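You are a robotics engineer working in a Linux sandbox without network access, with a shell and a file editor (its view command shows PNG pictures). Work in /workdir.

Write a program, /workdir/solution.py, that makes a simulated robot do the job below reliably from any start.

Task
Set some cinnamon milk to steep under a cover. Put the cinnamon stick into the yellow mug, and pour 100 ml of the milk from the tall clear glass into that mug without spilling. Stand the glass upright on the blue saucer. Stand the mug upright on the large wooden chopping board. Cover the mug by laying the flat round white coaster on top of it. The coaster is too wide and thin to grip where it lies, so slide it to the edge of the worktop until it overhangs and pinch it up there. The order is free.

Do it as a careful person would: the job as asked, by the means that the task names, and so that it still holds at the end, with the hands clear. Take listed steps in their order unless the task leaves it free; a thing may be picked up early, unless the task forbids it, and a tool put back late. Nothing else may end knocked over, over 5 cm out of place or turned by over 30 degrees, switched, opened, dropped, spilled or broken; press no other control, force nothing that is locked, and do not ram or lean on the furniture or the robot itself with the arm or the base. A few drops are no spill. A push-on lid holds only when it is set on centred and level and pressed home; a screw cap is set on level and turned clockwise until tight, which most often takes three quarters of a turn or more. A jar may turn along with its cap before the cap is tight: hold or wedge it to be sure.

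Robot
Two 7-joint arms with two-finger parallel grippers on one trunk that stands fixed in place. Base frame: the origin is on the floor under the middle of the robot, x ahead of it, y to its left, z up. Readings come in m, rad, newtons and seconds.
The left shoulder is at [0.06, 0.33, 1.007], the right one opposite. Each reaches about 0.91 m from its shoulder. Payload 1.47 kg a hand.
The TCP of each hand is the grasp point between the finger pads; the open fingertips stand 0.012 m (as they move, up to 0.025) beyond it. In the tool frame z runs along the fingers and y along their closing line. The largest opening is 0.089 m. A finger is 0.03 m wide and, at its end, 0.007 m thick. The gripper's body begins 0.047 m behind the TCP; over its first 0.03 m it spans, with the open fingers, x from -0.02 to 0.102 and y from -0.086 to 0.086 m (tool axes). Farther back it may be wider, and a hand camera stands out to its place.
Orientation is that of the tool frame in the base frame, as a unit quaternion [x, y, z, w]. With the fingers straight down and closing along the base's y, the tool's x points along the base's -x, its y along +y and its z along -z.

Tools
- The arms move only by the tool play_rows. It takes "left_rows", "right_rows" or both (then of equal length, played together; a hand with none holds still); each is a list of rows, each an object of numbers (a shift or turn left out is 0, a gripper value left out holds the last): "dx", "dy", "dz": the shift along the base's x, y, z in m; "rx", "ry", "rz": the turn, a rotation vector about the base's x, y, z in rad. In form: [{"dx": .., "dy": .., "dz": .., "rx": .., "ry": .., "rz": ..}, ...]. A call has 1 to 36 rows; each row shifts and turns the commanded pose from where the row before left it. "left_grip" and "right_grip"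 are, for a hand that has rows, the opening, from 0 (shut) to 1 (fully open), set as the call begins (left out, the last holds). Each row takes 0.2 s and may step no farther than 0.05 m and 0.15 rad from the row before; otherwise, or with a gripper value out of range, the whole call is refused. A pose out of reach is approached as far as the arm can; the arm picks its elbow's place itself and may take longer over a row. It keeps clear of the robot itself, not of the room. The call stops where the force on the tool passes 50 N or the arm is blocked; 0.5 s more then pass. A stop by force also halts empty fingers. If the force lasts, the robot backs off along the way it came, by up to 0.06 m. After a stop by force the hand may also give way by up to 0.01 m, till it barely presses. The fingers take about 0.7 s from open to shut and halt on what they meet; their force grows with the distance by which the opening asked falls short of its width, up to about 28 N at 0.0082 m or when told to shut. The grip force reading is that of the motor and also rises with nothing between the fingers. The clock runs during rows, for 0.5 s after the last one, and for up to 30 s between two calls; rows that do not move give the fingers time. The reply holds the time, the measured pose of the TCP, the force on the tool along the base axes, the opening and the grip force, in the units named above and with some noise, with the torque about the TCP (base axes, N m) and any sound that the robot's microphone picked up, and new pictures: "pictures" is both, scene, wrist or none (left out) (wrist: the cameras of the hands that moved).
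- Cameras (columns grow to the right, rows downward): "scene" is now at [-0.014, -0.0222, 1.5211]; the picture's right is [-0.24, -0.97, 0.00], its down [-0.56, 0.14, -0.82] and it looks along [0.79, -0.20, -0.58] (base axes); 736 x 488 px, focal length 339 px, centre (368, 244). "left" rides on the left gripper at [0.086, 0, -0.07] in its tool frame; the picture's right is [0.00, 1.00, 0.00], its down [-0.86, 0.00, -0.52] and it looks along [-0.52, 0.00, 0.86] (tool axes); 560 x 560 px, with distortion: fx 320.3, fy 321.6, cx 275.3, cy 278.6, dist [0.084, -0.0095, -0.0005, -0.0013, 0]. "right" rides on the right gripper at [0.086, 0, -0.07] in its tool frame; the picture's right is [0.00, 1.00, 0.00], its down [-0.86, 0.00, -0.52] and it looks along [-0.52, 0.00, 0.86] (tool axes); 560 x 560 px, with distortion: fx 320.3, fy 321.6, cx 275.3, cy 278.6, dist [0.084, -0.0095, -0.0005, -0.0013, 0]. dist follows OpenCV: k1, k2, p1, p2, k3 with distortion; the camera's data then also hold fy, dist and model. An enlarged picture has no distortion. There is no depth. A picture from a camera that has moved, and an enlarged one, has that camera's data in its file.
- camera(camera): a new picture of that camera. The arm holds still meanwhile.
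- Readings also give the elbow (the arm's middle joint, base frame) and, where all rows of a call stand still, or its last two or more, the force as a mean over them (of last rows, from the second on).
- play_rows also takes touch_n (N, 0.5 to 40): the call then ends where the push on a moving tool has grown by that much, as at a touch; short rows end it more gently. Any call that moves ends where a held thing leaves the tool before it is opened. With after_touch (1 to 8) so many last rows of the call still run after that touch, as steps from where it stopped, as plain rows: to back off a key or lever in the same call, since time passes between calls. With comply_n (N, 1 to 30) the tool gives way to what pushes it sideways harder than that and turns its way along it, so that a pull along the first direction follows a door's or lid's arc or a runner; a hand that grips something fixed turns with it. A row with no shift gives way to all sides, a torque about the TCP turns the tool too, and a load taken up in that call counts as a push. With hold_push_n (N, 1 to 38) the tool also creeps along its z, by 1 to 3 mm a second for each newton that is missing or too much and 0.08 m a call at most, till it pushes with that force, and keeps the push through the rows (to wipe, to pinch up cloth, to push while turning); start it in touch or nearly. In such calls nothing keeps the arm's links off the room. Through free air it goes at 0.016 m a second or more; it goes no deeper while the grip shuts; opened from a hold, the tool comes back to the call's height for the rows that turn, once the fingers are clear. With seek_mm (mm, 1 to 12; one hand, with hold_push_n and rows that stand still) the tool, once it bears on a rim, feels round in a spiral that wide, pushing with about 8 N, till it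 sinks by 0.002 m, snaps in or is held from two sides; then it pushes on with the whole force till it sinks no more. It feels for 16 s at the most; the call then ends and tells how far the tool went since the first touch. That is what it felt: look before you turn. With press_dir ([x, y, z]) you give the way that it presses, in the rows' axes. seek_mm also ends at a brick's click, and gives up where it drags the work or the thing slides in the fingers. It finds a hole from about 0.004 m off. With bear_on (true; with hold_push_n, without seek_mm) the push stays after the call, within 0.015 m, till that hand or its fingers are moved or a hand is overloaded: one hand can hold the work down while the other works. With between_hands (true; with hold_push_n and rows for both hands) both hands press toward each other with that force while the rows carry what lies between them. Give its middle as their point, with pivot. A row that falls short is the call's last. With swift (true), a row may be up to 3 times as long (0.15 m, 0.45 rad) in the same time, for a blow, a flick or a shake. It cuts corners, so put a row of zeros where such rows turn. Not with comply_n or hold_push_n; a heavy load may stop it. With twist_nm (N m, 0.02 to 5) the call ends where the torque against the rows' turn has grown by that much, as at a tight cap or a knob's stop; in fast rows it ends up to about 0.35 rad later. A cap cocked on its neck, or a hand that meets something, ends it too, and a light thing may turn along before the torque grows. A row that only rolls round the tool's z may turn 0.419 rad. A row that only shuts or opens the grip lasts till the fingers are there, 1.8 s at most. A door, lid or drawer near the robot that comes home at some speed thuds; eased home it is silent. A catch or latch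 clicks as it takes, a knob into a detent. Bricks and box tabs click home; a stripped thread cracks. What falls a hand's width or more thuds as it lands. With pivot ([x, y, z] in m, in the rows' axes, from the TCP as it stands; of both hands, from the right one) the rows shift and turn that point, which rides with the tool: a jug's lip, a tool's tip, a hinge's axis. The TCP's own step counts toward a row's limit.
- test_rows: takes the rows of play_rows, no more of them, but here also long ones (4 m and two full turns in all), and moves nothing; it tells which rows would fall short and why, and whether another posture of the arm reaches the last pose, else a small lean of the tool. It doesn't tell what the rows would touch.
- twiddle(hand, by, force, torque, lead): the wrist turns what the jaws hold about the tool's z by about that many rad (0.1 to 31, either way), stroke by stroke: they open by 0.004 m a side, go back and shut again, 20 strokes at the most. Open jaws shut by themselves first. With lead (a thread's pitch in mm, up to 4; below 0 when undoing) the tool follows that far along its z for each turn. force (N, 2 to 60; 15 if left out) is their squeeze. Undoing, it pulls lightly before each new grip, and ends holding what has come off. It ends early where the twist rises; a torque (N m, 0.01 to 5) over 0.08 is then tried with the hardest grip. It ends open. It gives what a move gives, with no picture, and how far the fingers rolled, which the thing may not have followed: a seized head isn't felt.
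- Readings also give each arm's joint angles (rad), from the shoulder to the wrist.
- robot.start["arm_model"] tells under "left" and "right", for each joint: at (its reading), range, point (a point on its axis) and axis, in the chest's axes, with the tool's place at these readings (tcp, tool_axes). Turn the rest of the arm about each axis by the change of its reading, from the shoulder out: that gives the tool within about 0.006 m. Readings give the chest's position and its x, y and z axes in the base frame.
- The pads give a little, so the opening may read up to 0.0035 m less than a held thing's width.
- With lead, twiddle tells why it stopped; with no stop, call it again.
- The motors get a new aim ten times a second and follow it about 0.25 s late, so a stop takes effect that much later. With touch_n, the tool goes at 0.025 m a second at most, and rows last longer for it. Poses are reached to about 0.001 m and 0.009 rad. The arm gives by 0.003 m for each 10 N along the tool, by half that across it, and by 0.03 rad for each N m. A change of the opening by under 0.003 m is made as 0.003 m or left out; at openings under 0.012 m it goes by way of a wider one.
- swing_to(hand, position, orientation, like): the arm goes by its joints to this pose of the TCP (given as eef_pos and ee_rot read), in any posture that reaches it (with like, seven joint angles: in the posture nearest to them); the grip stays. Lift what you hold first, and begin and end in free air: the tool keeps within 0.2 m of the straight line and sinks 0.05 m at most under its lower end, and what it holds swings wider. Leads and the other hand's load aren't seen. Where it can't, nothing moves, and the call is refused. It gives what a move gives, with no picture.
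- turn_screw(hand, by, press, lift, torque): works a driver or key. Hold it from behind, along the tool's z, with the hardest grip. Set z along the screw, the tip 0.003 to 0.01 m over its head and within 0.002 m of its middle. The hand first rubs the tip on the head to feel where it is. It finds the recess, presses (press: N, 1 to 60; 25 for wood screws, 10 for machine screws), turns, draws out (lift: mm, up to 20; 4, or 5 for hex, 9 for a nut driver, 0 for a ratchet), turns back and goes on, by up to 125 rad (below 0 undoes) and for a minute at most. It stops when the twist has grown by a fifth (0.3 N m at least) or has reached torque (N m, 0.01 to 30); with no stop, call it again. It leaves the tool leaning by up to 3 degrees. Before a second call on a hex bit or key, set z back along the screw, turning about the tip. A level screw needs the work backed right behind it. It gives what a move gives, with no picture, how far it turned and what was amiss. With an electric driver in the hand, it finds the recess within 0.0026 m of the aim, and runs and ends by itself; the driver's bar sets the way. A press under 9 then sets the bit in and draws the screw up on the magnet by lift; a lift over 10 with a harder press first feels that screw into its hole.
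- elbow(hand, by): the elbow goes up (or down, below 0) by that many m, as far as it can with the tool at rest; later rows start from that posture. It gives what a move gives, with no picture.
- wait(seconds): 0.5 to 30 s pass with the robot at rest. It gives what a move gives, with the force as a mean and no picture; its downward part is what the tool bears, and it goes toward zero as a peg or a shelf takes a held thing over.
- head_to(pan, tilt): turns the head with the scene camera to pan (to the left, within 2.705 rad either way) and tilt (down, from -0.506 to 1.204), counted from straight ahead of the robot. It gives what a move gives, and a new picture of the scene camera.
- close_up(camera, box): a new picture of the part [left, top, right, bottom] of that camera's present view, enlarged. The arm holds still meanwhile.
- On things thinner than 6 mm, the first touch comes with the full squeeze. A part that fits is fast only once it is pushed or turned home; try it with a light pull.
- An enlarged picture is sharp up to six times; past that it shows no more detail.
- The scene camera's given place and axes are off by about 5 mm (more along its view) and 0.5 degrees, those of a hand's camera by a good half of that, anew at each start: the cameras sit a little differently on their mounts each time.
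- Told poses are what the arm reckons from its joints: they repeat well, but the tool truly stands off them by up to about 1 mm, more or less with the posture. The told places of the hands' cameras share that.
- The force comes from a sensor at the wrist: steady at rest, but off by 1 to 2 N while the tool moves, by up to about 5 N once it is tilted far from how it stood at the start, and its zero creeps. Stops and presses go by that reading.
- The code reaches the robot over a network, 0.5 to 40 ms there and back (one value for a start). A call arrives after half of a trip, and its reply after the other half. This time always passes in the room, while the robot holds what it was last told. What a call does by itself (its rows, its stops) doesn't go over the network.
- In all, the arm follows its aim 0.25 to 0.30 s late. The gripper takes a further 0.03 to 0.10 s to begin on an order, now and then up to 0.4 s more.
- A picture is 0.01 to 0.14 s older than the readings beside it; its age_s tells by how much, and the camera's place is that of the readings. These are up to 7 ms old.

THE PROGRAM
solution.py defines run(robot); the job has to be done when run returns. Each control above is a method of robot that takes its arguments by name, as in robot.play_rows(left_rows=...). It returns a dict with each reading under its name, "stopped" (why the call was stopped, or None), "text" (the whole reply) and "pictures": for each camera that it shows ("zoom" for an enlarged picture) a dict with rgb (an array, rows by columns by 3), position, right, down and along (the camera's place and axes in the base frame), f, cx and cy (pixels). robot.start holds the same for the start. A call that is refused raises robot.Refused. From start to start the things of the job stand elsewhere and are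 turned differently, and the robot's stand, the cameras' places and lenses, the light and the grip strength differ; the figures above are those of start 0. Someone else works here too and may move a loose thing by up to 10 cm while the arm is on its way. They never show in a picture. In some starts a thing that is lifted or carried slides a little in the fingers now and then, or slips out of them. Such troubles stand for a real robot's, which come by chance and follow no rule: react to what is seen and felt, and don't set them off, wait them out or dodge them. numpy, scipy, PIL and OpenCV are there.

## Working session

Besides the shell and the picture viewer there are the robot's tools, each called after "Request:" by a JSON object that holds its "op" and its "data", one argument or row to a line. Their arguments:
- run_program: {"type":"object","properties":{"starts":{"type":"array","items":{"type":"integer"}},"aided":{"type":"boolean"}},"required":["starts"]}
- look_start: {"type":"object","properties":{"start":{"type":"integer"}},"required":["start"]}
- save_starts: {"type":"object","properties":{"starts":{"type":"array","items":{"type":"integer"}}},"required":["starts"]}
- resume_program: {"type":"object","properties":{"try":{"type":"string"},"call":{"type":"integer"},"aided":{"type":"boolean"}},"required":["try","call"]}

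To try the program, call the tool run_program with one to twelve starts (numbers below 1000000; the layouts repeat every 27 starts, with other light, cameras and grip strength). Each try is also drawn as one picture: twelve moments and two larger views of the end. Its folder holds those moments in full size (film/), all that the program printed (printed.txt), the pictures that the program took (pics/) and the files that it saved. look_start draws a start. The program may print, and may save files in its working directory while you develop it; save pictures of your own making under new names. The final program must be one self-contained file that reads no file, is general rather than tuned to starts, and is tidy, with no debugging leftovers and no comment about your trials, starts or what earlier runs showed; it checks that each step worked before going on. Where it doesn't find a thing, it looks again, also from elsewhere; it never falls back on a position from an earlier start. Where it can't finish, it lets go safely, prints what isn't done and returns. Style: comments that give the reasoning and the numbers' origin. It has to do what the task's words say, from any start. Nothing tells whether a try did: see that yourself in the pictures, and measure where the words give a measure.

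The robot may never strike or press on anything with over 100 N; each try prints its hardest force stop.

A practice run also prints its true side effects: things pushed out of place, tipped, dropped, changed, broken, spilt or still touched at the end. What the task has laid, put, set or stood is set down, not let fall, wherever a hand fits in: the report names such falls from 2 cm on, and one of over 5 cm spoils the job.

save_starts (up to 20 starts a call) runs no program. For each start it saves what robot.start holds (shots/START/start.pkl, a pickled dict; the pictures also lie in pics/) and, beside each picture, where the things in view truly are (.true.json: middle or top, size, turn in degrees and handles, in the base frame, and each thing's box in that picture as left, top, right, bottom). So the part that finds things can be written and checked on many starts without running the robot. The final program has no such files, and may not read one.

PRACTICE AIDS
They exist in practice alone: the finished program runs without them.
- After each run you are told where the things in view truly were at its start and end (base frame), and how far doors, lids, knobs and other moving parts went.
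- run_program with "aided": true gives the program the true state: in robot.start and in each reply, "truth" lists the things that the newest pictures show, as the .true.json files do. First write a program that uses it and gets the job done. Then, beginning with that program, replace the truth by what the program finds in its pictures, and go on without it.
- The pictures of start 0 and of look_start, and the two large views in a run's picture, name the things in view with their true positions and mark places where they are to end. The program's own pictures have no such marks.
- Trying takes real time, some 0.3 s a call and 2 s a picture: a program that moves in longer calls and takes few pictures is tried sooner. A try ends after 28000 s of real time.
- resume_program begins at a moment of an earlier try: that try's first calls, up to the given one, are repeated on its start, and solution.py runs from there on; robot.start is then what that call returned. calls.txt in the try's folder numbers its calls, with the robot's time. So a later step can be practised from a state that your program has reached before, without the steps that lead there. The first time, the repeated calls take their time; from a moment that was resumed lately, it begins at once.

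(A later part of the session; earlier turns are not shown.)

```bash
cd /workdir/dev; cat t89.py; for d in /workdir/runs/04[4-8]_start*; do echo "$(basename $d) $(grep -E '^(gauge|tilt)' $d/trace.txt | tr '\n' '|' | cut -c1-260) $(tail -1 $d/printed.txt | cut -c1-14)"; done
```

```text
import re,glob,numpy as np
np.set_printoptions(precision=1,suppress=True,linewidth=170)
R=[]
for d in sorted(glob.glob('/workdir/runs/03[89]_start*')+glob.glob('/workdir/runs/0[4-9]*_start*')):
    try: t=open(d+'/trace.txt').read()
    except: continue
    ms=list(re.finditer(r'^tilt (\S+) (\S+) keep (\S+) slant (\S+)',t,re.M))
    for i,m in enumerate(ms):
        end,act,keep,slant=map(float,m.groups()); after=t[m.end():ms[i+1].start() if i+1<len(ms) else None]
        g=[float(a) for a,b in re.findall(r'^gauge (\S+) (\S+)',after,re.M) if float(b)>.48]
        g0=[float(a) for a,b in re.findall(r'^gauge (\S+) (\S+)',t[:m.start()],re.M) if float(b)>.48]
        s=re.search(r'seat glass \S+ \[(.*?)\] (\S+)',after); slid=np.linalg.norm(list(map(float,s.group(1).split())))
        if g: R.append((int(d.split('/')[-1][:3]),g0[-1]-keep,keep,keep-g[0],slid*1000,act-end))
R=np.array(R); ok=R[:,4]<1.3
for nm,k in (('first',R[:,1]>60),('topup big',(R[:,1]<60)&(R[:,1]>8)),('topup small',R[:,1]<=8)):
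    y=R[k&ok,3]; print(nm,len(y),y.mean().round(2),y.std().round(2),np.sort(y)); print('   slid',np.sort(R[k&~ok,3]))
for run in np.unique(R[:,0]):
    y=R[(R[:,0]==run)&ok&(R[:,1]>60),3]; print(run,len(y),y.mean().round(1),y.std().round(1))
k=ok&(R[:,1]>60); X=np.c_[np.ones(k.sum()),R[k,2]-60,R[k,5]]; c=np.linalg.lstsq(X,R[k,3],rcond=None)[0]; print(c.round(3).tolist(),(R[k,3]-X@c).std())
k=ok&(R[:,1]<60); X=np.c_[np.ones(k.sum()),R[k,2]-60,R[k,5]]; c=np.linalg.lstsq(X,R[k,3],rcond=None)[0]; print(c.round(3).tolist(),(R[k,3]-X@c).std())
044_start184 gauge 137.2577 0.7766|tilt 78.3763 78.1621|tilt 79.8763 79.649 keep 40.2577 slant -28.0|gauge 42.554 0.7378|gauge 43.5976 0.6627|tilt 78.7636 78.3333|tilt 80.2636 80.4407 keep 37.4479 slant -28.0|gauge 37.5475 0.6906| Done: 98 ml of
044_start185 gauge 140.9935 0.7823|tilt 77.8727 77.8528|tilt 79.3727 79.3672 keep 43.9935 slant -28.0|gauge 43.7366 0.7217| Done: 95 ml of
044_start186 gauge 166.6974 0.6499|tilt 74.6643 74.6667|tilt 76.1643 75.9979 keep 69.6974 slant -28.0|gauge 70.5378 0.8213|gauge 70.1367 0.7382|tilt 75.0089 74.9304|tilt 76.5089 76.5141 keep 66.8006 slant -28.0|gauge 66.3111 0.8237| Done: 98 ml of
044_start187 gauge 180.9415 0.3549|gauge 176.9967 0.61|gauge 177.9036 0.682|gauge 178.5331 0.5796|tilt 73.4549 73.279|tilt 74.9549 75.1453 keep 80.0428 slant -28.0|gauge 72.7634 0.7382| Done: 102 ml o
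044_start188 gauge 149.3872 0.7278|gauge 150.9776 0.5685|gauge 148.238 0.4902|tilt 76.7859 77.1112|tilt 78.2859 78.2064 keep 52.3527 slant -45.0|gauge 51.0186 0.7238| Done: 96 ml of
044_start189 gauge 172.4004 0.778|tilt 73.9936 73.7466|tilt 75.4936 75.8641 keep 75.4004 slant 45.0|gauge 68.4547 0.7885| Done: 102 ml o
044_start190 gauge 175.502 0.652|tilt 73.6332 73.3649|tilt 75.1332 75.3881 keep 78.502 slant 28.0|gauge 87.6818 0.7213|gauge 87.0992 0.7341|tilt 73.9414 73.7835|tilt 75.4414 75.4329 keep 75.8499 slant 28.0|gauge 74.51 0.7967| Done: 99 ml of
044_start191 gauge 156.0216 0.7708|tilt 75.9528 76.0662|tilt 77.4528 77.5417 keep 59.0216 slant -28.0|gauge 60.1947 0.75|gauge 60.1674 0.7327|tilt 76.3086 76.2614|tilt 77.8086 77.9013 keep 56.146 slant -28.0|gauge 52.8996 0.7125| Done: 101 ml o
044_start192 gauge 153.5364 0.7909|tilt 76.2603 76.1778|tilt 77.7603 77.7854 keep 56.5364 slant -28.0|gauge 84.1641 0.7302|gauge 85.3536 0.7801|gauge 82.2378 0.569|gauge 83.0854 0.5547|gauge 81.3361 0.5422|gauge 83.3755 0.5419|gauge 81.513 0.5739|gauge 80.5288 0.5492|tilt  Done: 97 ml of
044_start193 gauge 156.5926 0.5962|gauge 150.4355 0.6016|gauge 152.5433 0.5742|tilt 75.8972 75.9065|tilt 77.3972 77.5232 keep 59.4711 slant -28.0|gauge 54.0593 0.5875| Done: 101 ml o
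044_start194 gauge 174.3838 0.6295|gauge 176.5552 0.5976|gauge 173.8139 0.6201|tilt 73.7651 73.8726|tilt 75.2651 75.1087 keep 77.3667 slant -45.0|gauge 70.7298 0.7388| Done: 102 ml o
044_start195 gauge 142.5642 0.4576|gauge 142.6924 0.4415|gauge 142.748 0.3153|gauge 143.0508 0.5273|tilt 77.6002 77.2983|tilt 79.1002 79.3332 keep 46.0508 slant -28.0|gauge 40.3272 0.7255| Done: 101 ml o
045_start196 gauge 164.1508 0.6611|tilt 74.9668 75.0042|tilt 76.4668 76.3737 keep 67.1508 slant -28.0|gauge 66.2058 0.7327| Done: 96 ml of
045_start197 gauge 166.1531 0.5818|tilt 74.7289 75.1313|tilt 76.2289 76.1566 keep 69.1531 slant 28.0|gauge 72.9195 0.5271|gauge 73.1874 0.5245|tilt 75.0614 74.7955|tilt 76.5614 76.737 keep 66.3642 slant 28.0|gauge 67.2093 0.5581| Done: 97 ml of
045_start198 gauge 160.1405 0.7763|tilt 75.4495 75.2127|tilt 76.9495 76.9522 keep 63.1405 slant -28.0|gauge 63.9287 0.7736|gauge 63.6804 0.7529|tilt 75.8021 75.5104|tilt 77.3021 77.3215 keep 60.2467 slant -28.0|gauge 55.0288 0.7804| Done: 103 ml o
045_start199 gauge 144.2564 0.7605|tilt 77.4427 77.1909|tilt 78.9427 78.9714 keep 47.2564 slant -45.0|gauge 42.3808 0.6294| Done: 100 ml o
045_start200 gauge 177.5351 0.7798|tilt 73.3923 73.3098|tilt 74.8923 74.9078 keep 80.5351 slant -28.0|gauge 77.6276 0.7066| Done: 98 ml of
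045_start201 gauge 155.6908 0.775|tilt 75.9938 75.7405|tilt 77.4938 77.52 keep 58.6908 slant -45.0|gauge 70.5212 0.7405|gauge 70.3432 0.7795|tilt 76.3106 76.2211|tilt 77.8106 77.8667 keep 56.1303 slant -45.0|gauge 52.283 0.7569| Done: 101 ml o
045_start202 gauge 131.3339 0.7735|tilt 79.203 79.2452|tilt 80.703 80.6099 keep 34.3339 slant -28.0|gauge 35.4679 0.775|gauge 34.5534 0.7765|tilt 79.6232 79.9367|tilt 81.1232 80.9545 keep 31.4305 slant -28.0|gauge 28.4291 0.7153| Done: 101 ml o
045_start203 gauge 147.519 0.692|tilt 77.0208 76.8121|tilt 78.5208 78.497 keep 50.519 slant -28.0|gauge 56.6041 0.7638|gauge 58.2934 0.7716|gauge 60.7699 0.407|gauge 52.2678 0.6558|gauge 60.6833 0.507|tilt 77.3569 77.5311|tilt 78.8569 78.7252 keep 47.914 slant -28.0|gauge  Done: 96 ml of
045_start204 gauge 141.2606 0.7835|tilt 77.8371 77.8201|tilt 79.3371 79.0158 keep 44.2606 slant -28.0|gauge 46.5901 0.7625|gauge 46.1492 0.8038|tilt 78.2194 78.3932|tilt 79.7194 79.6822 keep 41.4073 slant -28.0|gauge 43.6083 0.7625| Done: 96 ml of
045_start205 gauge 170.8588 0.7802|tilt 74.174 73.9023|tilt 75.674 75.9383 keep 73.8588 slant -28.0|gauge 74.8472 0.7162|gauge 75.3753 0.7015|tilt 74.5104 74.3006|tilt 76.0104 76.1302 keep 70.9943 slant -28.0|gauge 74.1315 0.7361|gauge 75.0001 0.7288|gauge 75.6242 0.6098|g Done: 95 ml of
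045_start206 gauge 159.8996 0.7022|gauge 155.0979 0.6138|gauge 159.8918 0.7162|tilt 75.4789 75.286|tilt 76.9789 76.8939 keep 62.8994 slant 45.0|gauge 62.2268 0.7527| Done: 96 ml of
045_start207 gauge 141.8873 0.7017|tilt 77.7535 77.968|tilt 79.2535 78.8791 keep 44.8873 slant -28.0|gauge 44.8915 0.7957|gauge 46.7372 0.7447|tilt 78.1342 77.9269|tilt 79.6342 79.5306 keep 42.0328 slant -28.0|gauge 43.3439 0.7634| Done: 97 ml of
046_start208 gauge 167.6285 0.717|tilt 74.5538 74.4385|tilt 76.0538 76.1628 keep 70.6285 slant -28.0|gauge 65.8459 0.7661| Done: 100 ml o
046_start209 gauge 139.3856 0.7706|tilt 78.0872 78.2665|tilt 79.5872 79.5922 keep 42.3856 slant -28.0|gauge 45.7965 0.7029|gauge 47.3858 0.7837|gauge 45.767 0.6925|gauge 47.961 0.7516|tilt 78.728 78.9524|tilt 80.228 80.1009 keep 37.7029 slant -28.0|gauge 41.8445 0.7359| Done: 96 ml of
046_start210 gauge 140.8149 0.7744|tilt 77.8966 77.8927|tilt 79.3966 79.5183 keep 43.8149 slant -28.0|gauge 46.3876 0.75|gauge 46.9617 0.7625|tilt 78.5398 78.3459|tilt 80.0398 80.1478 keep 39.0593 slant -28.0|gauge 33.9394 0.7755| Done: 105 ml o
046_start211 gauge 183.9292 0.7564|gauge 183.1897 0.7046|gauge 183.7832 0.6966|gauge 183.6971 0.6416|gauge 183.9469 0.7375|tilt 72.5806 72.5287|tilt 74.0806 74.1311 keep 86.9469 slant -28.0|gauge 89.6333 0.6942|gauge 88.7451 0.6969|tilt 73.189 73.5327|tilt 74.689 74.5136 k Done: 96 ml of
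046_start212 gauge 145.1349 0.8052|tilt 77.328 77.1704|tilt 78.828 78.9533 keep 48.1349 slant -28.0|gauge 52.9228 0.7375|gauge 53.7679 0.736|tilt 77.9447 77.9031|tilt 79.4447 79.5727 keep 43.4539 slant -28.0|gauge 45.4449 0.7242| Done: 98 ml of
046_start213 gauge 143.8722 0.7176|tilt 77.4929 77.3146|tilt 78.9929 79.1968 keep 46.8722 slant -45.0|gauge 45.6694 0.6633| Done: 96 ml of
046_start214 gauge 148.0237 0.6451|tilt 76.9561 77.0004|tilt 78.4561 78.4394 keep 51.0237 slant -28.0|gauge 43.5434 0.7163| Done: 102 ml o
046_start215 gauge 132.3041 0.7261|tilt 79.0636 78.9609|tilt 80.5636 80.6603 keep 35.3041 slant -45.0|gauge 29.8721 0.6735| Done: 100 ml o
046_start216 gauge 175.6456 0.6792|gauge 174.9768 0.7512|gauge 174.9307 0.7019|tilt 73.6996 73.5412|tilt 75.1996 75.2152 keep 77.9307 slant 28.0|gauge 77.9903 0.6974| Done: 96 ml of
046_start217 gauge 149.8706 0.557|gauge 149.2021 0.6837|gauge 149.4733 0.6417|gauge 149.922 0.6953|gauge 149.808 0.643|tilt 76.7284 76.6867|tilt 78.2284 78.2809 keep 52.808 slant 28.0|gauge 52.4254 0.7185| Done: 95 ml of
046_start218 gauge 144.0029 0.775|tilt 77.4758 77.3357|tilt 78.9758 78.8619 keep 47.0029 slant -28.0|gauge 45.7584 0.7737| Done: 96 ml of
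046_start219 gauge 136.8052 0.7811|tilt 78.438 78.4831|tilt 79.938 79.8351 keep 39.8052 slant -28.0|gauge 35.8209 0.7693| Not done: the 
047_start162 gauge 162.1536 0.7774|gauge 161.9666 0.6866|gauge 161.7828 0.7926|tilt 75.2514 75.1385|tilt 76.7514 76.7715 keep 64.7828 slant 28.0|gauge 62.9218 0.7125| Done: 97 ml of
047_start200 gauge 177.3466 0.7759|tilt 73.4162 73.2677|tilt 74.9162 74.7011 keep 80.3466 slant -28.0|gauge 83.7772 0.6932|gauge 82.1376 0.771|gauge 80.0501 0.6686|gauge 83.3231 0.6887|gauge 84.4106 0.7875|gauge 82.2554 0.736|gauge 80.7611 0.752|gauge 80.5781 0.7147|tilt 7 Done: 103 ml o
047_start201 gauge 155.7759 0.775|tilt 75.9832 76.2678|tilt 77.4832 77.4241 keep 58.7759 slant -45.0|gauge 79.3882 0.6805|gauge 80.1387 0.7647|tilt 76.5072 76.5907|tilt 78.0072 77.7834 keep 54.5668 slant -45.0|gauge 61.5119 0.7397|gauge 61.4295 0.7779|tilt 76.5778 76.6032| Done: 104 ml o
047_start219 gauge 137.2001 0.7791|tilt 78.3841 78.2074|tilt 79.8841 80.1178 keep 40.2001 slant -28.0|gauge 35.4565 0.7659| Done: 100 ml o
047_start220 gauge 175.2945 0.6547|tilt 73.6573 73.7847|tilt 75.1573 75.0907 keep 78.2945 slant -28.0|gauge 87.8318 0.7497|gauge 90.2486 0.8024|tilt 74.1806 74.1172|tilt 75.6806 75.7844 keep 73.8031 slant -28.0|gauge 70.694 0.7125| Done: 103 ml o
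047_start221 gauge 182.4753 0.5751|tilt 72.7663 73.0011|tilt 74.2663 74.2158 keep 85.4753 slant -45.0|gauge 78.8075 0.7145| Done: 102 ml o
047_start222 gauge 179.0318 0.6508|tilt 73.2019 73.2675|tilt 74.7019 74.5637 keep 82.0318 slant -28.0|gauge 76.6999 0.6565| Done: 100 ml o
047_start223 gauge 162.2637 0.7128|gauge 161.28 0.6827|gauge 161.8327 0.7848|tilt 75.2454 75.2088|tilt 76.7454 76.9161 keep 64.8327 slant -28.0|gauge 108.4037 0.5758|gauge 109.8648 0.5337|tilt 75.6187 75.6198|tilt 77.1187 76.9998 keep 61.7518 slant -28.0|gauge 68.4522 0.74 Done: 105 ml o
047_start224 gauge 181.7964 0.7889|tilt 72.8521 72.6706|tilt 74.3521 74.5504 keep 84.7964 slant -45.0|gauge 90.2942 0.792|gauge 89.2177 0.6807|tilt 73.4503 73.2726|tilt 74.9503 74.8245 keep 80.079 slant 28.0|gauge 81.5762 0.7327| Done: 98 ml of
047_start225 gauge 174.9957 0.7778|tilt 73.6921 73.9304|tilt 75.1921 75.1671 keep 77.9957 slant -28.0|gauge 78.0249 0.7603|gauge 77.8182 0.7446|gauge 77.2581 0.7643| Done: 96 ml of
047_start226 gauge 151.2149 0.6329|tilt 76.5514 76.7609|tilt 78.0514 77.7869 keep 54.2149 slant -45.0|gauge 53.5824 0.6211| Done: 96 ml of
047_start227 gauge 142.9213 0.7883|tilt 77.6171 77.3711|tilt 79.1171 79.1536 keep 45.9213 slant -28.0|gauge 44.1226 0.7307| Done: 97 ml of
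048_start214 gauge 149.6329 0.6625|tilt 76.7504 76.6055|tilt 78.2504 78.2558 keep 52.6329 slant -28.0|gauge 53.7257 0.7625|gauge 52.3405 0.7277|gauge 52.53 0.7255| Done: 95 ml of
048_start222 gauge 178.8876 0.657|tilt 73.2203 73.3099|tilt 74.7203 74.5482 keep 81.8876 slant -28.0|gauge 71.6384 0.7794| Done: 105 ml o
048_start228 gauge 149.7591 0.775|tilt 76.7345 77.121|tilt 78.2345 78.0306 keep 52.7591 slant -45.0|gauge 53.0211 0.7875|gauge 53.0857 0.7953|gauge 51.5789 0.6364|gauge 53.1632 0.5557|gauge 53.3331 0.7473|gauge 53.165 0.7815|tilt 77.3559 77.284|tilt 78.8559 78.9551 keep 47 Done: 105 ml o
048_start229 gauge 136.7644 0.8041|gauge 133.5118 0.6009|gauge 135.4289 0.6428|tilt 78.6264 78.643|tilt 80.1264 80.2483 keep 38.4289 slant -28.0|gauge 35.5216 0.7023| Done: 99 ml of
048_start230 gauge 145.9811 0.7357|tilt 77.2177 76.8388|tilt 78.7177 78.8281 keep 48.9811 slant -28.0|gauge 46.8013 0.791| Done: 97 ml of
048_start231 gauge 167.0394 0.7556|tilt 74.6237 74.6398|tilt 76.1237 75.8139 keep 70.0394 slant -28.0|gauge 68.4157 0.7405| Done: 97 ml of
048_start232 gauge 135.3006 0.7875|tilt 78.6444 78.4457|tilt 80.1444 80.1257 keep 38.3006 slant -28.0|gauge 60.1553 0.7875|gauge 61.0801 0.7633|tilt 79.2318 78.8311|tilt 80.7318 80.9392 keep 34.134 slant -28.0|gauge 40.8672 0.7864|gauge 40.0546 0.7754|tilt 79.3224 79.3538| Done: 102 ml o
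048_start233 gauge 157.2872 0.774|tilt 75.7972 75.6378|tilt 77.2972 77.3634 keep 60.2872 slant -45.0|gauge 59.2048 0.6797| Done: 96 ml of
048_start234 gauge 170.9811 0.5165|tilt 74.1597 74.2707|tilt 75.6597 75.402 keep 73.9811 slant -28.0|gauge 73.172 0.7711| Done: 96 ml of
048_start235 gauge 173.4993 0.7478|tilt 73.8659 73.611|tilt 75.3659 75.3359 keep 76.4993 slant -28.0|gauge 64.376 0.7585| Done: 107 ml o
048_start236 gauge 177.8105 0.7691|tilt 73.3572 73.3829|tilt 74.8572 75.1396 keep 80.8105 slant -28.0|gauge 76.7077 0.6909| Done: 99 ml of
048_start237 gauge 183.7017 0.7704|tilt 72.6114 72.4473|tilt 74.1114 74.3193 keep 86.7017 slant -28.0|gauge 83.3106 0.7187| Done: 98 ml of
```

```bash
cd /workdir; cat src/e3_fit.py src/f_body.py; sed -n 60,114p src/b_geometry.py
```

```text
# ---------------------------------------------------------------------------------------------
# Fitting outlines to the fingers and to what they hold; these views are in the tool's frame
# ---------------------------------------------------------------------------------------------

def search_grid(score, start, reaches, rounds, count=7):
    """The parameters that score highest, by ever finer grids; score also gets the grid's pitch."""
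    best, reaches = np.array(start, float), np.array(reaches, float)
    unit = np.stack(np.meshgrid(*[np.linspace(-1, 1, count if reach else 1) for reach in reaches]), -1)
    for _ in range(rounds):
        trials = best + unit.reshape(-1, len(best)) * reaches
        values = score(trials, 2 * reaches[0] / (count - 1))
        best, reaches = trials[np.argmax(values)], reaches * 3 / (count - 1)
    return best, float(values.max())


def rightward(pixels):
    """Unit vectors to the right of lines in a picture; zero where a line has shrunk to a point."""
    way = np.gradient(pixels, axis=-2)
    return way[..., ::-1] * (-1, 1) / (np.linalg.norm(way, axis=-1, keepdims=True) + 1e-9)


def rise_across(view, image, pixels, offsets):
    return view.sample(image, pixels + offsets) - view.sample(image, pixels - offsets)


def camera_shift(view):
    """How far a hand's camera is off its told place, from the outline of its open fingers.

    The view is in the tool's frame. Returns the shift and how well the outline fits, up to 1.
    """
    # The corners of one finger as the camera sees them: along its back, over the tip, down the pad.
    corners = np.array([(0.015, 0.0062, -0.002), (0.015, 0.0062, 0.012), (0.015, 0.0010, 0.012),
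                        (0.012, 0.0, 0.012), (-0.013, 0.0, 0.012), (-0.015, 0.0, 0.010),
                        (-0.015, 0.0, -0.020)]) + (0, OPEN / 2, 0)
    shares = np.linspace(0.15, 0.85, 8)[:, None]
    lines = np.array([corners[i] + shares * (corners[i + 1] - corners[i]) for i in (0, 1, 3, 5)])
    lines = np.concatenate([lines, lines[:, ::-1] * (1, -1, 1)])
    outward = rightward(view.project(lines)).reshape(-1, 2)
    grey = view.rgb.mean(-1)
    # Anything well lighter than the black fingers counts alike as background.
    light = ramp(grey, *(np.percentile(grey, 90) * np.array([0.2, 0.5])))

    def score(shifts, pitch):
        pixels = view.project(lines.reshape(-1, 3) - (shifts @ view.axes)[:, None])
        blur = max(1.0, 0.5 * pitch * view.focal[0] / 0.11)
        return rise_across(view, blurred(light, blur), pixels, blur * outward).mean(1)

    shift, value = search_grid(score, np.zeros(3), np.full(3, 0.012), 8)
    return shift, value / 0.6


def snap(view, channel, outline, start, step):
    """The parameters that lay an outline on the nearest steps of a channel, and the share that fits.

    The channel rises by "step" or more toward the outline's right, as one walks along it.
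    """
    channel, best = blurred(channel, 1.0), np.array(start, float)
    for reach in (12, 6, 3):
        pixels = view.project(outline(best))
        pixels, across = pixels.reshape(-1, 2), rightward(pixels).reshape(-1, 2)
        offsets = np.linspace(-reach, reach, 8 * reach + 1)
        probes = pixels[:, None] + offsets[:, None] * across[:, None]
        rises = rise_across(view, channel, probes, 1.5 * across[:, None])
        targets = probes[np.arange(len(probes)), rises.argmax(1)]
        weights = ramp(rises.max(1), 0.3 * step, step) * view.shows(targets)

        def misses(trial):
            return ((view.project(outline(trial)).reshape(-1, 2) - targets) * across).sum(1)

        best = least_squares(lambda trial: weights * misses(trial), best,
                             loss="cauchy", f_scale=reach / 3, x_scale="jac").x
    return best, float(np.mean(weights * (np.abs(misses(best)) < 1.5)))


def best_line(view, lines, labels):
    """Of closely spaced lines, the label of the one that an edge runs along, and the match, up to 1.

    A line is made of arcs that all have to match; the array's shape is (lines, arcs, points, 3).
    """
    # Milk differs most from the worktop, the board and the mug in the blue channel.
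    slopes = edges(np.log(view.rgb[..., 2] + 12), view.clear > 0, 0.005)
    pixels = view.project(lines)
    slopes = view.sample(slopes, pixels)
    across = (slopes[..., ::-1] * rightward(pixels)).sum(-1)
    # Slopes across a line speak for it, slopes along it against it.
    match = ((2 * across ** 2 - (slopes ** 2).sum(-1)) * view.shows(pixels)).mean(2)
    match = np.maximum(match, 0).prod(1) ** (1 / lines.shape[1])
    near = np.abs(np.arange(len(match)) - np.argmax(match)) < 20
    weight = np.maximum(match - 0.7 * match.max(), 0) * near
    return float(np.average(labels, weights=weight + 1e-12)), float(match.max())


def seat_in_fingers(view, name, grip):
    """A held vessel's grip as its rim shows it, and how much of the rim fits, up to 1.

    The view is in the tool's frame. Between flat pads a thing can only shift along them and turn
    about their closing line.
    """
    radius, height = (MUG_INNER, MUG_HEIGHT) if name == "mug" else (GLASS_LIP, GLASS_HEIGHT)
    centre = grip.foot + grip.frame[:, 2] * height
    ring = circle(1.0, 0.0, 80) @ grip.frame.T

    def rim(trials, size=radius):
        tipping = np.swapaxes(turn(trials[..., 3:] * (0, 1, 0)), -1, -2)
        return size * ring @ tipping + centre + trials[..., None, :3]

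    # The mug's rim is a yellow line; the glass's mirrors the dark gripper. Neither is 25 px wide.
    if name == "mug":
        channel = np.minimum(np.minimum(view.rgb[..., 0], view.rgb[..., 1]) - view.rgb[..., 2], 70)
    else:
        channel = -view.rgb.mean(-1)
    line = ramp(cv2.morphologyEx(blurred(channel, 1.0), cv2.MORPH_TOPHAT, np.ones((25, 25))), 10, 60)

    def score(trials, pitch):
        pixels = view.project(rim(trials, radius + 0.001))
        blur = max(3.0, 0.4 * pitch * view.focal[0] / 0.09)
        return (view.sample(blurred(line, blur), pixels) * view.shows(pixels)).mean(1)

    # It may sit as it did, or have crept a little, or have slid far with or without turning.
    starts = [np.zeros(4)]
    for reach, twist, count in ((0.008, 0.08, 11), (0.045, 0, 25), (0.045, 0.45, 11)):
        starts.append(search_grid(score, np.zeros(4), (reach, 0, reach, twist), 4, count)[0])
    # A ring looks the same when it is tipped over past the line of sight, so tilt counts against a fit.
    best, share = max((snap(view, channel, rim, start, 20) for start in starts),
                      key=lambda fit: fit[1] - abs(fit[0][3]))
    tilt = best[3]
    if name == "glass":
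        # The rim's facets leave the tilt unsure by 3 degrees; the near edge of the foot settles it.
        tilts = tilt + np.arange(-6, 6, 0.1) * DEG
        sole = circle(GLASS_SOLE, -height, 80)[24:57] @ grip.frame.T
        soles = sole @ np.swapaxes(turn(np.outer(tilts, (0, 1, 0))), 1, 2) + centre + best[:3]
        found, match = best_line(view, soles[:, None], tilts)
        tilt, unsure = (found, 1.5 * DEG) if match > 0.45 else (tilt, 3.5 * DEG)
        tilt *= abs(tilt) > unsure
    frame = turn((0, tilt, 0)) @ grip.frame
    return grip._replace(foot=centre + best[:3] - frame[:, 2] * height, frame=frame), share


def bore(z):
    return np.interp(z, (GLASS_FLOOR, GLASS_HEIGHT), GLASS_BORE)


def volume_under(level, tilt):
    """The glass's content up to a level surface that crosses its axis at a height, summed in slices."""
    z = np.linspace(GLASS_FLOOR, GLASS_HEIGHT, 400)
    cut = np.clip((z - level) / (bore(z) * max(np.tan(tilt), 0.02)), -1, 1)
    segments = bore(z) ** 2 * (np.arccos(cut) - cut * np.sqrt(1 - cut ** 2))
    return 1e6 * (GLASS_HEIGHT - GLASS_FLOOR) * np.mean(segments)


def level_of(volume):
    levels = np.linspace(GLASS_FLOOR, GLASS_HEIGHT, 27)
    return float(np.interp(volume, [volume_under(level, 0.0) for level in levels], levels))


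def volume_kept(tilt):
    """What stays in the tipped glass, level with its lip."""
    return volume_under(GLASS_HEIGHT - GLASS_BORE[1] * np.tan(tilt), tilt)


def tilt_that_keeps(volume):
    """Milk stops running while it still stands a little over the lip; the gauge gives by how much."""
    tilts = np.linspace(MOST_TILT, 0.0, 177)
    level = np.interp(volume, [volume_kept(tilt) for tilt in tilts], tilts)
    return float(min(level + np.interp(volume, (30, 80), (0.5, 1.1)) * DEG, MOST_TILT))


def milk_in_glass(view, foot):
    """The volume in a standing glass, and how well its rim and the milk's edge show, up to 1."""
    # The rim gives the glass's place as this very picture has it, whatever the camera's error.
    rim = circle(GLASS_BORE[1] - 0.0005, GLASS_HEIGHT, 80)
    foot, share = snap(view, -view.rgb.mean(-1), lambda trial: trial + rim, foot, 20)
    # The surface's far and near thirds; its sides run along the wall's outline at any level.
    angles = bearing(foot - view.position) + np.array([[0.0], [np.pi]]) + np.linspace(-60, 60, 50) * DEG
    arcs = np.stack([np.cos(angles), np.sin(angles), 0 * angles], -1)
    levels = np.arange(GLASS_FLOOR, GLASS_HEIGHT - 0.015, 0.0002)
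    z = levels[:, None, None, None]
    level, match = best_line(view, foot + bore(z) * arcs + z * UP, levels)
    return volume_under(level, 0.0), min(share, match)
# ---------------------------------------------------------------------------------------------
# Driving the robot
# ---------------------------------------------------------------------------------------------

# The most that a row of 0.2 s shifts and turns; the robot allows 0.05 m and 0.15 rad.
BRISK, CAREFUL = (0.04, 0.14), (0.022, 0.08)


class Body:
    """The robot's controls, with its newest readings kept."""

    def __init__(self, robot):
        self.robot, self.readings = robot, robot.start
        self.arms = {hand: Arm(robot.start, hand) for hand in HANDS}
        self.trail = []             # the legs gone through since a thing was last gripped

    def call(self, control, **arguments):
        try:
            reply = getattr(self.robot, control)(**arguments)
        except self.robot.Refused as refusal:
            raise Trouble(f"{control} was refused: {refusal}") from refusal
        if "left_eef_pos" in reply:
            self.readings = reply
        return reply

    def pose(self, hand):
        return (np.array(self.readings[hand + "_eef_pos"]),
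                Rotation.from_quat(self.readings[hand + "_ee_rot"]).as_matrix())

    def joints(self, hand):
        return np.array(self.readings[hand + "_joint angles"])

    def width(self, hand):
        return self.readings[hand + "_gripper_width"]

    def play(self, hand, steps, **extras):
        """Play rows of (shift, turn), 36 to a call. Returns why they stopped, or None."""
        rows = [dict(zip(("dx", "dy", "dz", "rx", "ry", "rz"), map(float, step))) for step in steps]
        for first in range(0, len(rows), 36):
            reply = self.call("play_rows", **{hand + "_rows": rows[first:first + 36]}, **extras)
            if reply["stopped"]:
                return reply["stopped"]
        return None

    def steps_through(self, hand, legs, pace, eased):
        place, frame = self.pose(hand)
        steps = []
        for leg in legs:
            whole = np.r_[leg.place - place, turn_between(frame, leg.frame)]
            size = max(np.linalg.norm(whole[:3]) / pace[0], np.linalg.norm(whole[3:]) / pace[1])
            # An eased leg follows half a cosine, whose top speed is pi / 2 times its mean.
            marks = np.linspace(0, 1, int(size * (np.pi / 2 if eased else 1)) + 2)
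            steps += list(np.outer(np.diff((1 - np.cos(np.pi * marks)) / 2 if eased else marks), whole))
            place, frame = leg.place, leg.frame
        return steps

    def move(self, hand, legs, pace=BRISK, eased=True):
        """Go through the legs and make sure of having arrived."""
        # The arm trails its aim by 0.3 s, so a still row lets the last reading catch up.
        stopped = self.play(hand, self.steps_through(hand, legs, pace, eased) + [np.zeros(6)])
        place, frame = self.pose(hand)
        if stopped:
            raise Trouble(f"the {hand} arm was stopped: {stopped}")
        if (np.linalg.norm(place - legs[-1].place) > 0.01
                or np.linalg.norm(turn_between(frame, legs[-1].frame)) > 3 * DEG):
            raise Trouble(f"the {hand} arm fell short")
        self.trail += legs

    def feel(self, hand, legs, force, step=0.005):
        """Creep through the legs until the force on the tool changes. Returns whether it did."""
        stopped = self.play(hand, self.steps_through(hand, legs, (step, 0.04), False), touch_n=force)
        if stopped and "as much as was asked" not in stopped:
            raise Trouble(f"the {hand} arm was stopped: {stopped}")
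        return bool(stopped)

    def shifted(self, hand, shift):
        place, frame = self.pose(hand)
        return Leg(place + shift, frame, self.width(hand))

    def grip(self, hand, opening):
        """Set the jaws and return their width once they have come to rest."""
        self.play(hand, np.zeros((5, 6)), **{hand + "_grip": float(np.clip(opening / OPEN, 0, 1))})
        return self.width(hand)

    def swing(self, hand, joints, stride=1.4):
        """Go to a posture, in strides short enough that the robot keeps to the line that was checked."""
        start = self.joints(hand)
        for posture in np.linspace(start, joints, int(np.abs(joints - start).max() / stride) + 2)[1:]:
            place, frame, _, _ = self.arms[hand].forward(posture[None])
            try:
                reply = self.call("swing_to", hand=hand, position=place[0].tolist(), like=posture.tolist(),
                                  orientation=Rotation.from_matrix(frame[0]).as_quat().tolist())
            except Trouble:
                # The robot refuses a stride on which the tool would stray far from a straight line.
                if stride < 0.4:
                    raise
                return self.swing(hand, joints, stride / 2)
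            if reply["stopped"]:
                raise Trouble(f"the {hand} arm was stopped: {reply['stopped']}")

    def picture(self, camera):
        return self.call("camera", camera=camera)["pictures"][camera]



    def forward(self, joints):
        """Tool places and frames, joint points and joint axes for postures of shape (n, 7)."""
        angles = (joints - self.readings)[:, :, None, None]
        sines, versines = np.sin(angles), 1 - np.cos(angles)
        rotation = np.broadcast_to(np.eye(3), (len(joints), 3, 3))
        point = np.broadcast_to(self.points[0], (len(joints), 3))
        links = np.diff(np.vstack([self.points, self.tcp]), axis=0)
        points, axes = [], []
        for j, skew in enumerate(self.skews):
            points.append(point)
            axes.append(rotation @ self.axes[j])
            rotation = rotation @ (np.eye(3) + sines[:, j] * skew + versines[:, j] * (skew @ skew))
            point = point + rotation @ links[j]
        return point, rotation @ self.frame, np.stack(points, 1), np.stack(axes, 1)

    def approach(self, joints, places, frames, rounds, damping=1e-5):
        """Least joint motion toward tool poses, which is how play_rows steers the arm.

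        Returns the postures, the error left, and how far each is from a singular posture.
        """
        for remaining in range(rounds, -1, -1):
            place, frame, points, axes = self.forward(joints)
            error = np.hstack([places - place, np.cross(frame, frames, axis=1).sum(2) / 2])
            jacobian = np.concatenate([np.cross(axes, place[:, None] - points), axes], 2)
            gram = np.swapaxes(jacobian, 1, 2) @ jacobian
            if remaining:
                pull = np.linalg.solve(gram + damping * np.eye(6), error[..., None])
                step = (jacobian @ pull)[..., 0]
                step /= np.maximum(1, np.abs(step).max(1, keepdims=True) / 0.6)
                joints = np.clip(joints + step, self.low, self.high)
        reversed_frame = (frame * frames).sum((1, 2)) < 0
        miss = np.abs(error).max(1) + reversed_frame
        return joints, miss, np.sqrt(np.abs(np.linalg.det(gram)))

    def postures(self, places, frames):
        """Distinct postures for each tool pose, as (index of the pose, joints)."""
        # Seeds: the elbow above the arm's line or to either side of it, times the wrist's bends.
        seeds = np.array([[swivel, 0.3, -1.4 * swivel, 1.7, twist, bend, roll]
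                          for swivel in (-0.7, 0.0, 0.7)
                          for twist, bend in ((0, 1.2), (0, -0.9), (2.0, 1.2), (-2.0, 1.2))
                          for roll in (-1.6, 1.6)])
        index = np.repeat(np.arange(len(places)), len(seeds))
        joints = np.tile(seeds, (len(places), 1))
        wrists = (places - 0.25 * frames[:, :, 2] - self.shoulder)[index]
        joints[:, 0] += self.sense * np.arctan2(wrists[:, 1], wrists[:, 0])
        joints, _, _ = self.approach(joints, places[index], frames[index], 14, damping=5e-3)
        joints, miss, _ = self.approach(joints, places[index], frames[index], 4)
        reached = miss < 1e-3
        index, joints = index[reached], joints[reached]
        _, first = np.unique(np.column_stack([index, np.round(joints / 0.6)]), axis=0,
                             return_index=True)
        return index[first], joints[first]
```

```bash
cd /workdir; for r in 047_start201 048_start232 047_start223 047_start220 048_start235 048_start222; do echo == $r; awk '/STEP pour_milk/{p=1} p' runs/$r/trace.txt | grep -E '^(gauge|tilt|  seat|grip|TROUBLE|STEP|stood|convey)' | head -14 | cut -c1-140; done; cat dev/logger.py
```

```text
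== 047_start201
STEP pour_milk 142.6
gauge 155.7759 0.775
grip glass 0.0571 23.9
  seat glass 0.6168 [ 0.0016 -0.0002 -0.0002] 0.0
  seat glass 0.642 [ 0. -0. -0.] 0.0
convey glass False 199.1 [1.0, 0.5, -3.2] 24.0
  seat glass 0.7625 [0.0005 0.     0.0003] 0.0
  seat glass 0.6676 [-0.0026  0.0008 -0.0003] 0.0
tilt 75.9832 76.2678
tilt 77.4832 77.4241 keep 58.7759 slant -45.0
  seat glass 0.5847 [ 0.0049  0.0009 -0.0001] 3.1029
  seat glass 0.75 [0.0001 0.0001 0.0003] 0.0
convey glass False 249.6 [0.9, 0.6, -2.0] 22.8
  seat glass 0.5875 [-0.  0.  0.] 0.0
== 048_start232
STEP pour_milk 133.6
gauge 135.3006 0.7875
grip glass 0.0593 27.8
  seat glass 0.7219 [-0.0028 -0.      0.0009] 0.0
  seat glass 0.7 [0.0001 0.     0.0002] 0.0
convey glass False 178.1 [0.1, 0.6, -3.4] 26.7
  seat glass 0.7305 [ 0.0005 -0.0007 -0.0005] 0.0
  seat glass 0.7124 [ 0.0017 -0.0006 -0.0003] 0.0
tilt 78.6444 78.4457
tilt 80.1444 80.1257 keep 38.3006 slant -28.0
  seat glass 0.6754 [0.0126 0.0005 0.0004] 5.7421
  seat glass 0.8053 [-0.      0.0001 -0.0003] 0.0
convey glass False 225.9 [0.2, 0.4, -2.6] 22.0
  seat glass 0.7182 [ 0.0001 -0.      0.0002] 0.0
== 047_start223
STEP pour_milk 144.6
gauge 162.2637 0.7128
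grip glass 0.0592 28.0
  seat glass 0.7311 [ 0.0008 -0.0002  0.0014] 0.0
  seat glass 0.9329 [-0.0002 -0.0001 -0.0191] 0.0
TROUBLE Trouble('the glass has slid in the fingers') 170.5 
  seat glass 0.9345 [ 0. -0. -0.] 0.0
gauge 161.28 0.6827
STEP pour_milk 209.7
gauge 161.8327 0.7848
grip glass 0.058 26.3
  seat glass 0.4625 [ 0.0014 -0.0001  0.0003] 0.0
  seat glass 0.4264 [0. 0. 0.] 0.0
convey glass False 256.4 [0.4, 0.5, -3.5] 26.0
== 047_start220
STEP pour_milk 127.2
gauge 175.2945 0.6547
grip glass 0.0574 23.8
  seat glass 0.6125 [-0.001   0.0003  0.0022] 0.0
  seat glass 0.675 [-0.0001  0.      0.    ] 0.0
convey glass False 167.3 [-0.5, -0.3, -2.0] 23.9
  seat glass 0.7 [ 0.     -0.     -0.0001] 0.0
  seat glass 0.7661 [-0.0004  0.0001 -0.0003] 0.0
tilt 73.6573 73.7847
tilt 75.1573 75.0907 keep 78.2945 slant -28.0
  seat glass 0.6235 [-0.001   0.0003  0.    ] 0.0
  seat glass 0.7 [-0.  0. -0.] 0.0
convey glass False 206.3 [-0.6, -0.6, -1.6] 24.4
  seat glass 0.5731 [ 0.      0.     -0.0001] 0.0
== 048_start235
STEP pour_milk 101.2
gauge 173.4993 0.7478
grip glass 0.0588 26.3
  seat glass 0.5927 [ 0.0032 -0.0005 -0.0011] 0.0
  seat glass 0.5875 [ 0. -0. -0.] 0.0
convey glass False 146.9 [-0.1, 0.1, -3.7] 25.7
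  seat glass 0.4819 [-0.0004  0.0002 -0.0003] 0.0
  seat glass 0.5574 [ 0.0004 -0.0002  0.0004] 0.0
tilt 73.8659 73.611
tilt 75.3659 75.3359 keep 76.4993 slant -28.0
  seat glass 0.5752 [ 0.0002 -0.0002  0.0002] 0.0
  seat glass 0.3873 [-0.0004  0.0001 -0.    ] 0.0
convey glass False 196.7 [0.3, 0.0, -2.9] 26.5
  seat glass 0.5625 [ 0.0004 -0.0001  0.0002] 0.0
== 048_start222
STEP pour_milk 139.3
gauge 178.8876 0.657
grip glass 0.0585 20.6
  seat glass 0.657 [-0.001   0.0001  0.0002] 0.0
  seat glass 0.6548 [-0.0001 -0.     -0.    ] 0.0
convey glass False 169.4 [-0.3, -0.1, -4.3] 21.1
  seat glass 0.6375 [ 0. -0.  0.] 0.0
convey glass False 194.8 [-0.1, -0.2, -3.9] 20.5
  seat glass 0.867 [-0.  0. -0.] 0.0
  seat glass 0.5773 [ 0.001  -0.0009 -0.0007] 0.0
tilt 73.2203 73.3099
tilt 74.7203 74.5482 keep 81.8876 slant -28.0
  seat glass 0.6155 [ 0.0009 -0.0009 -0.0007] 0.0
  seat glass 0.525 [-0.0001  0.0001 -0.0001] 0.0


# ---- development only: log every picture with the program's state, and the truth if aided
import pickle, traceback, time as _time
NAMES={'board':'large chopping board','mug':'yellow mug','glass':'tall glass','saucer':'saucer','coaster':'coaster','stick':'cinnamon stick'}
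_call=Body.call; _job=[]
def _logged(s,control,**kw):
    r=_call(s,control,**kw); _logged.c+=1
    if control in('play_rows','swing_to','wait'):
        h=kw.get('hand') or ('right' if 'right_rows' in kw else 'left' if 'left_rows' in kw else (_job[0].held.hand if _job and _job[0].held else 'left'))
        with open('moves.txt','a') as f: print(_logged.c,r['time_s'],control,h,'/'.join(x.name for x in traceback.extract_stack()[-6:-2]),r[h+'_eef_pos'],r[h+'_joint angles'],r[h+'_force'],r[h+'_gripper_width'],r[h+'_finger_force'],r['stopped'],file=f)
    for cam,p in (r.get('pictures') or {}).items():
        pic=dict(p); pic['rgb']=cv2.imencode('.png',p['rgb'])[1]; j=_job[0] if _job else None
        st=[f.name for f in traceback.extract_stack()]
        rec=dict(tag=[n for n in st if n in('look_round','look_at','seat','gauge','survey','find_worktop')][-1],stack=st[st.index('run')+1:-2],cam=cam,pic=pic,truth=r.get('truth'),time=s.readings['time_s'],
                 poses={h:s.pose(h) for h in HANDS},widths={h:s.width(h) for h in HANDS},joints={h:s.joints(h) for h in HANDS})
        if j: rec.update(prior={n:tuple(t) for n,t in j.scene.things.items()},edge=(j.scene.facing,j.scene.edge),shifts=dict(j.eyes.shifts),doubts=dict(j.eyes.doubts),gains=dict(j.eyes.gains),
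                         name=j.held and j.held.name,grip=j.held and tuple(j.held.choice['grip']))
        with open('looks.pkl','ab') as f: pickle.dump(rec,f)
        _logged.n+=1; trace('PIC',_logged.n,cam,'/'.join(rec['stack'][2:]),'t=%.1f'%rec['time'])
    return r
_logged.n=0; _logged.c=0; Body.call=_logged
def run(robot):
    j=Job(robot); _job.append(j); j.do()
    trace('END',j.body.readings['time_s'],'cpu',_time.process_time(),{n:np.round(t.foot,4).tolist() for n,t in j.scene.things.items()})
```

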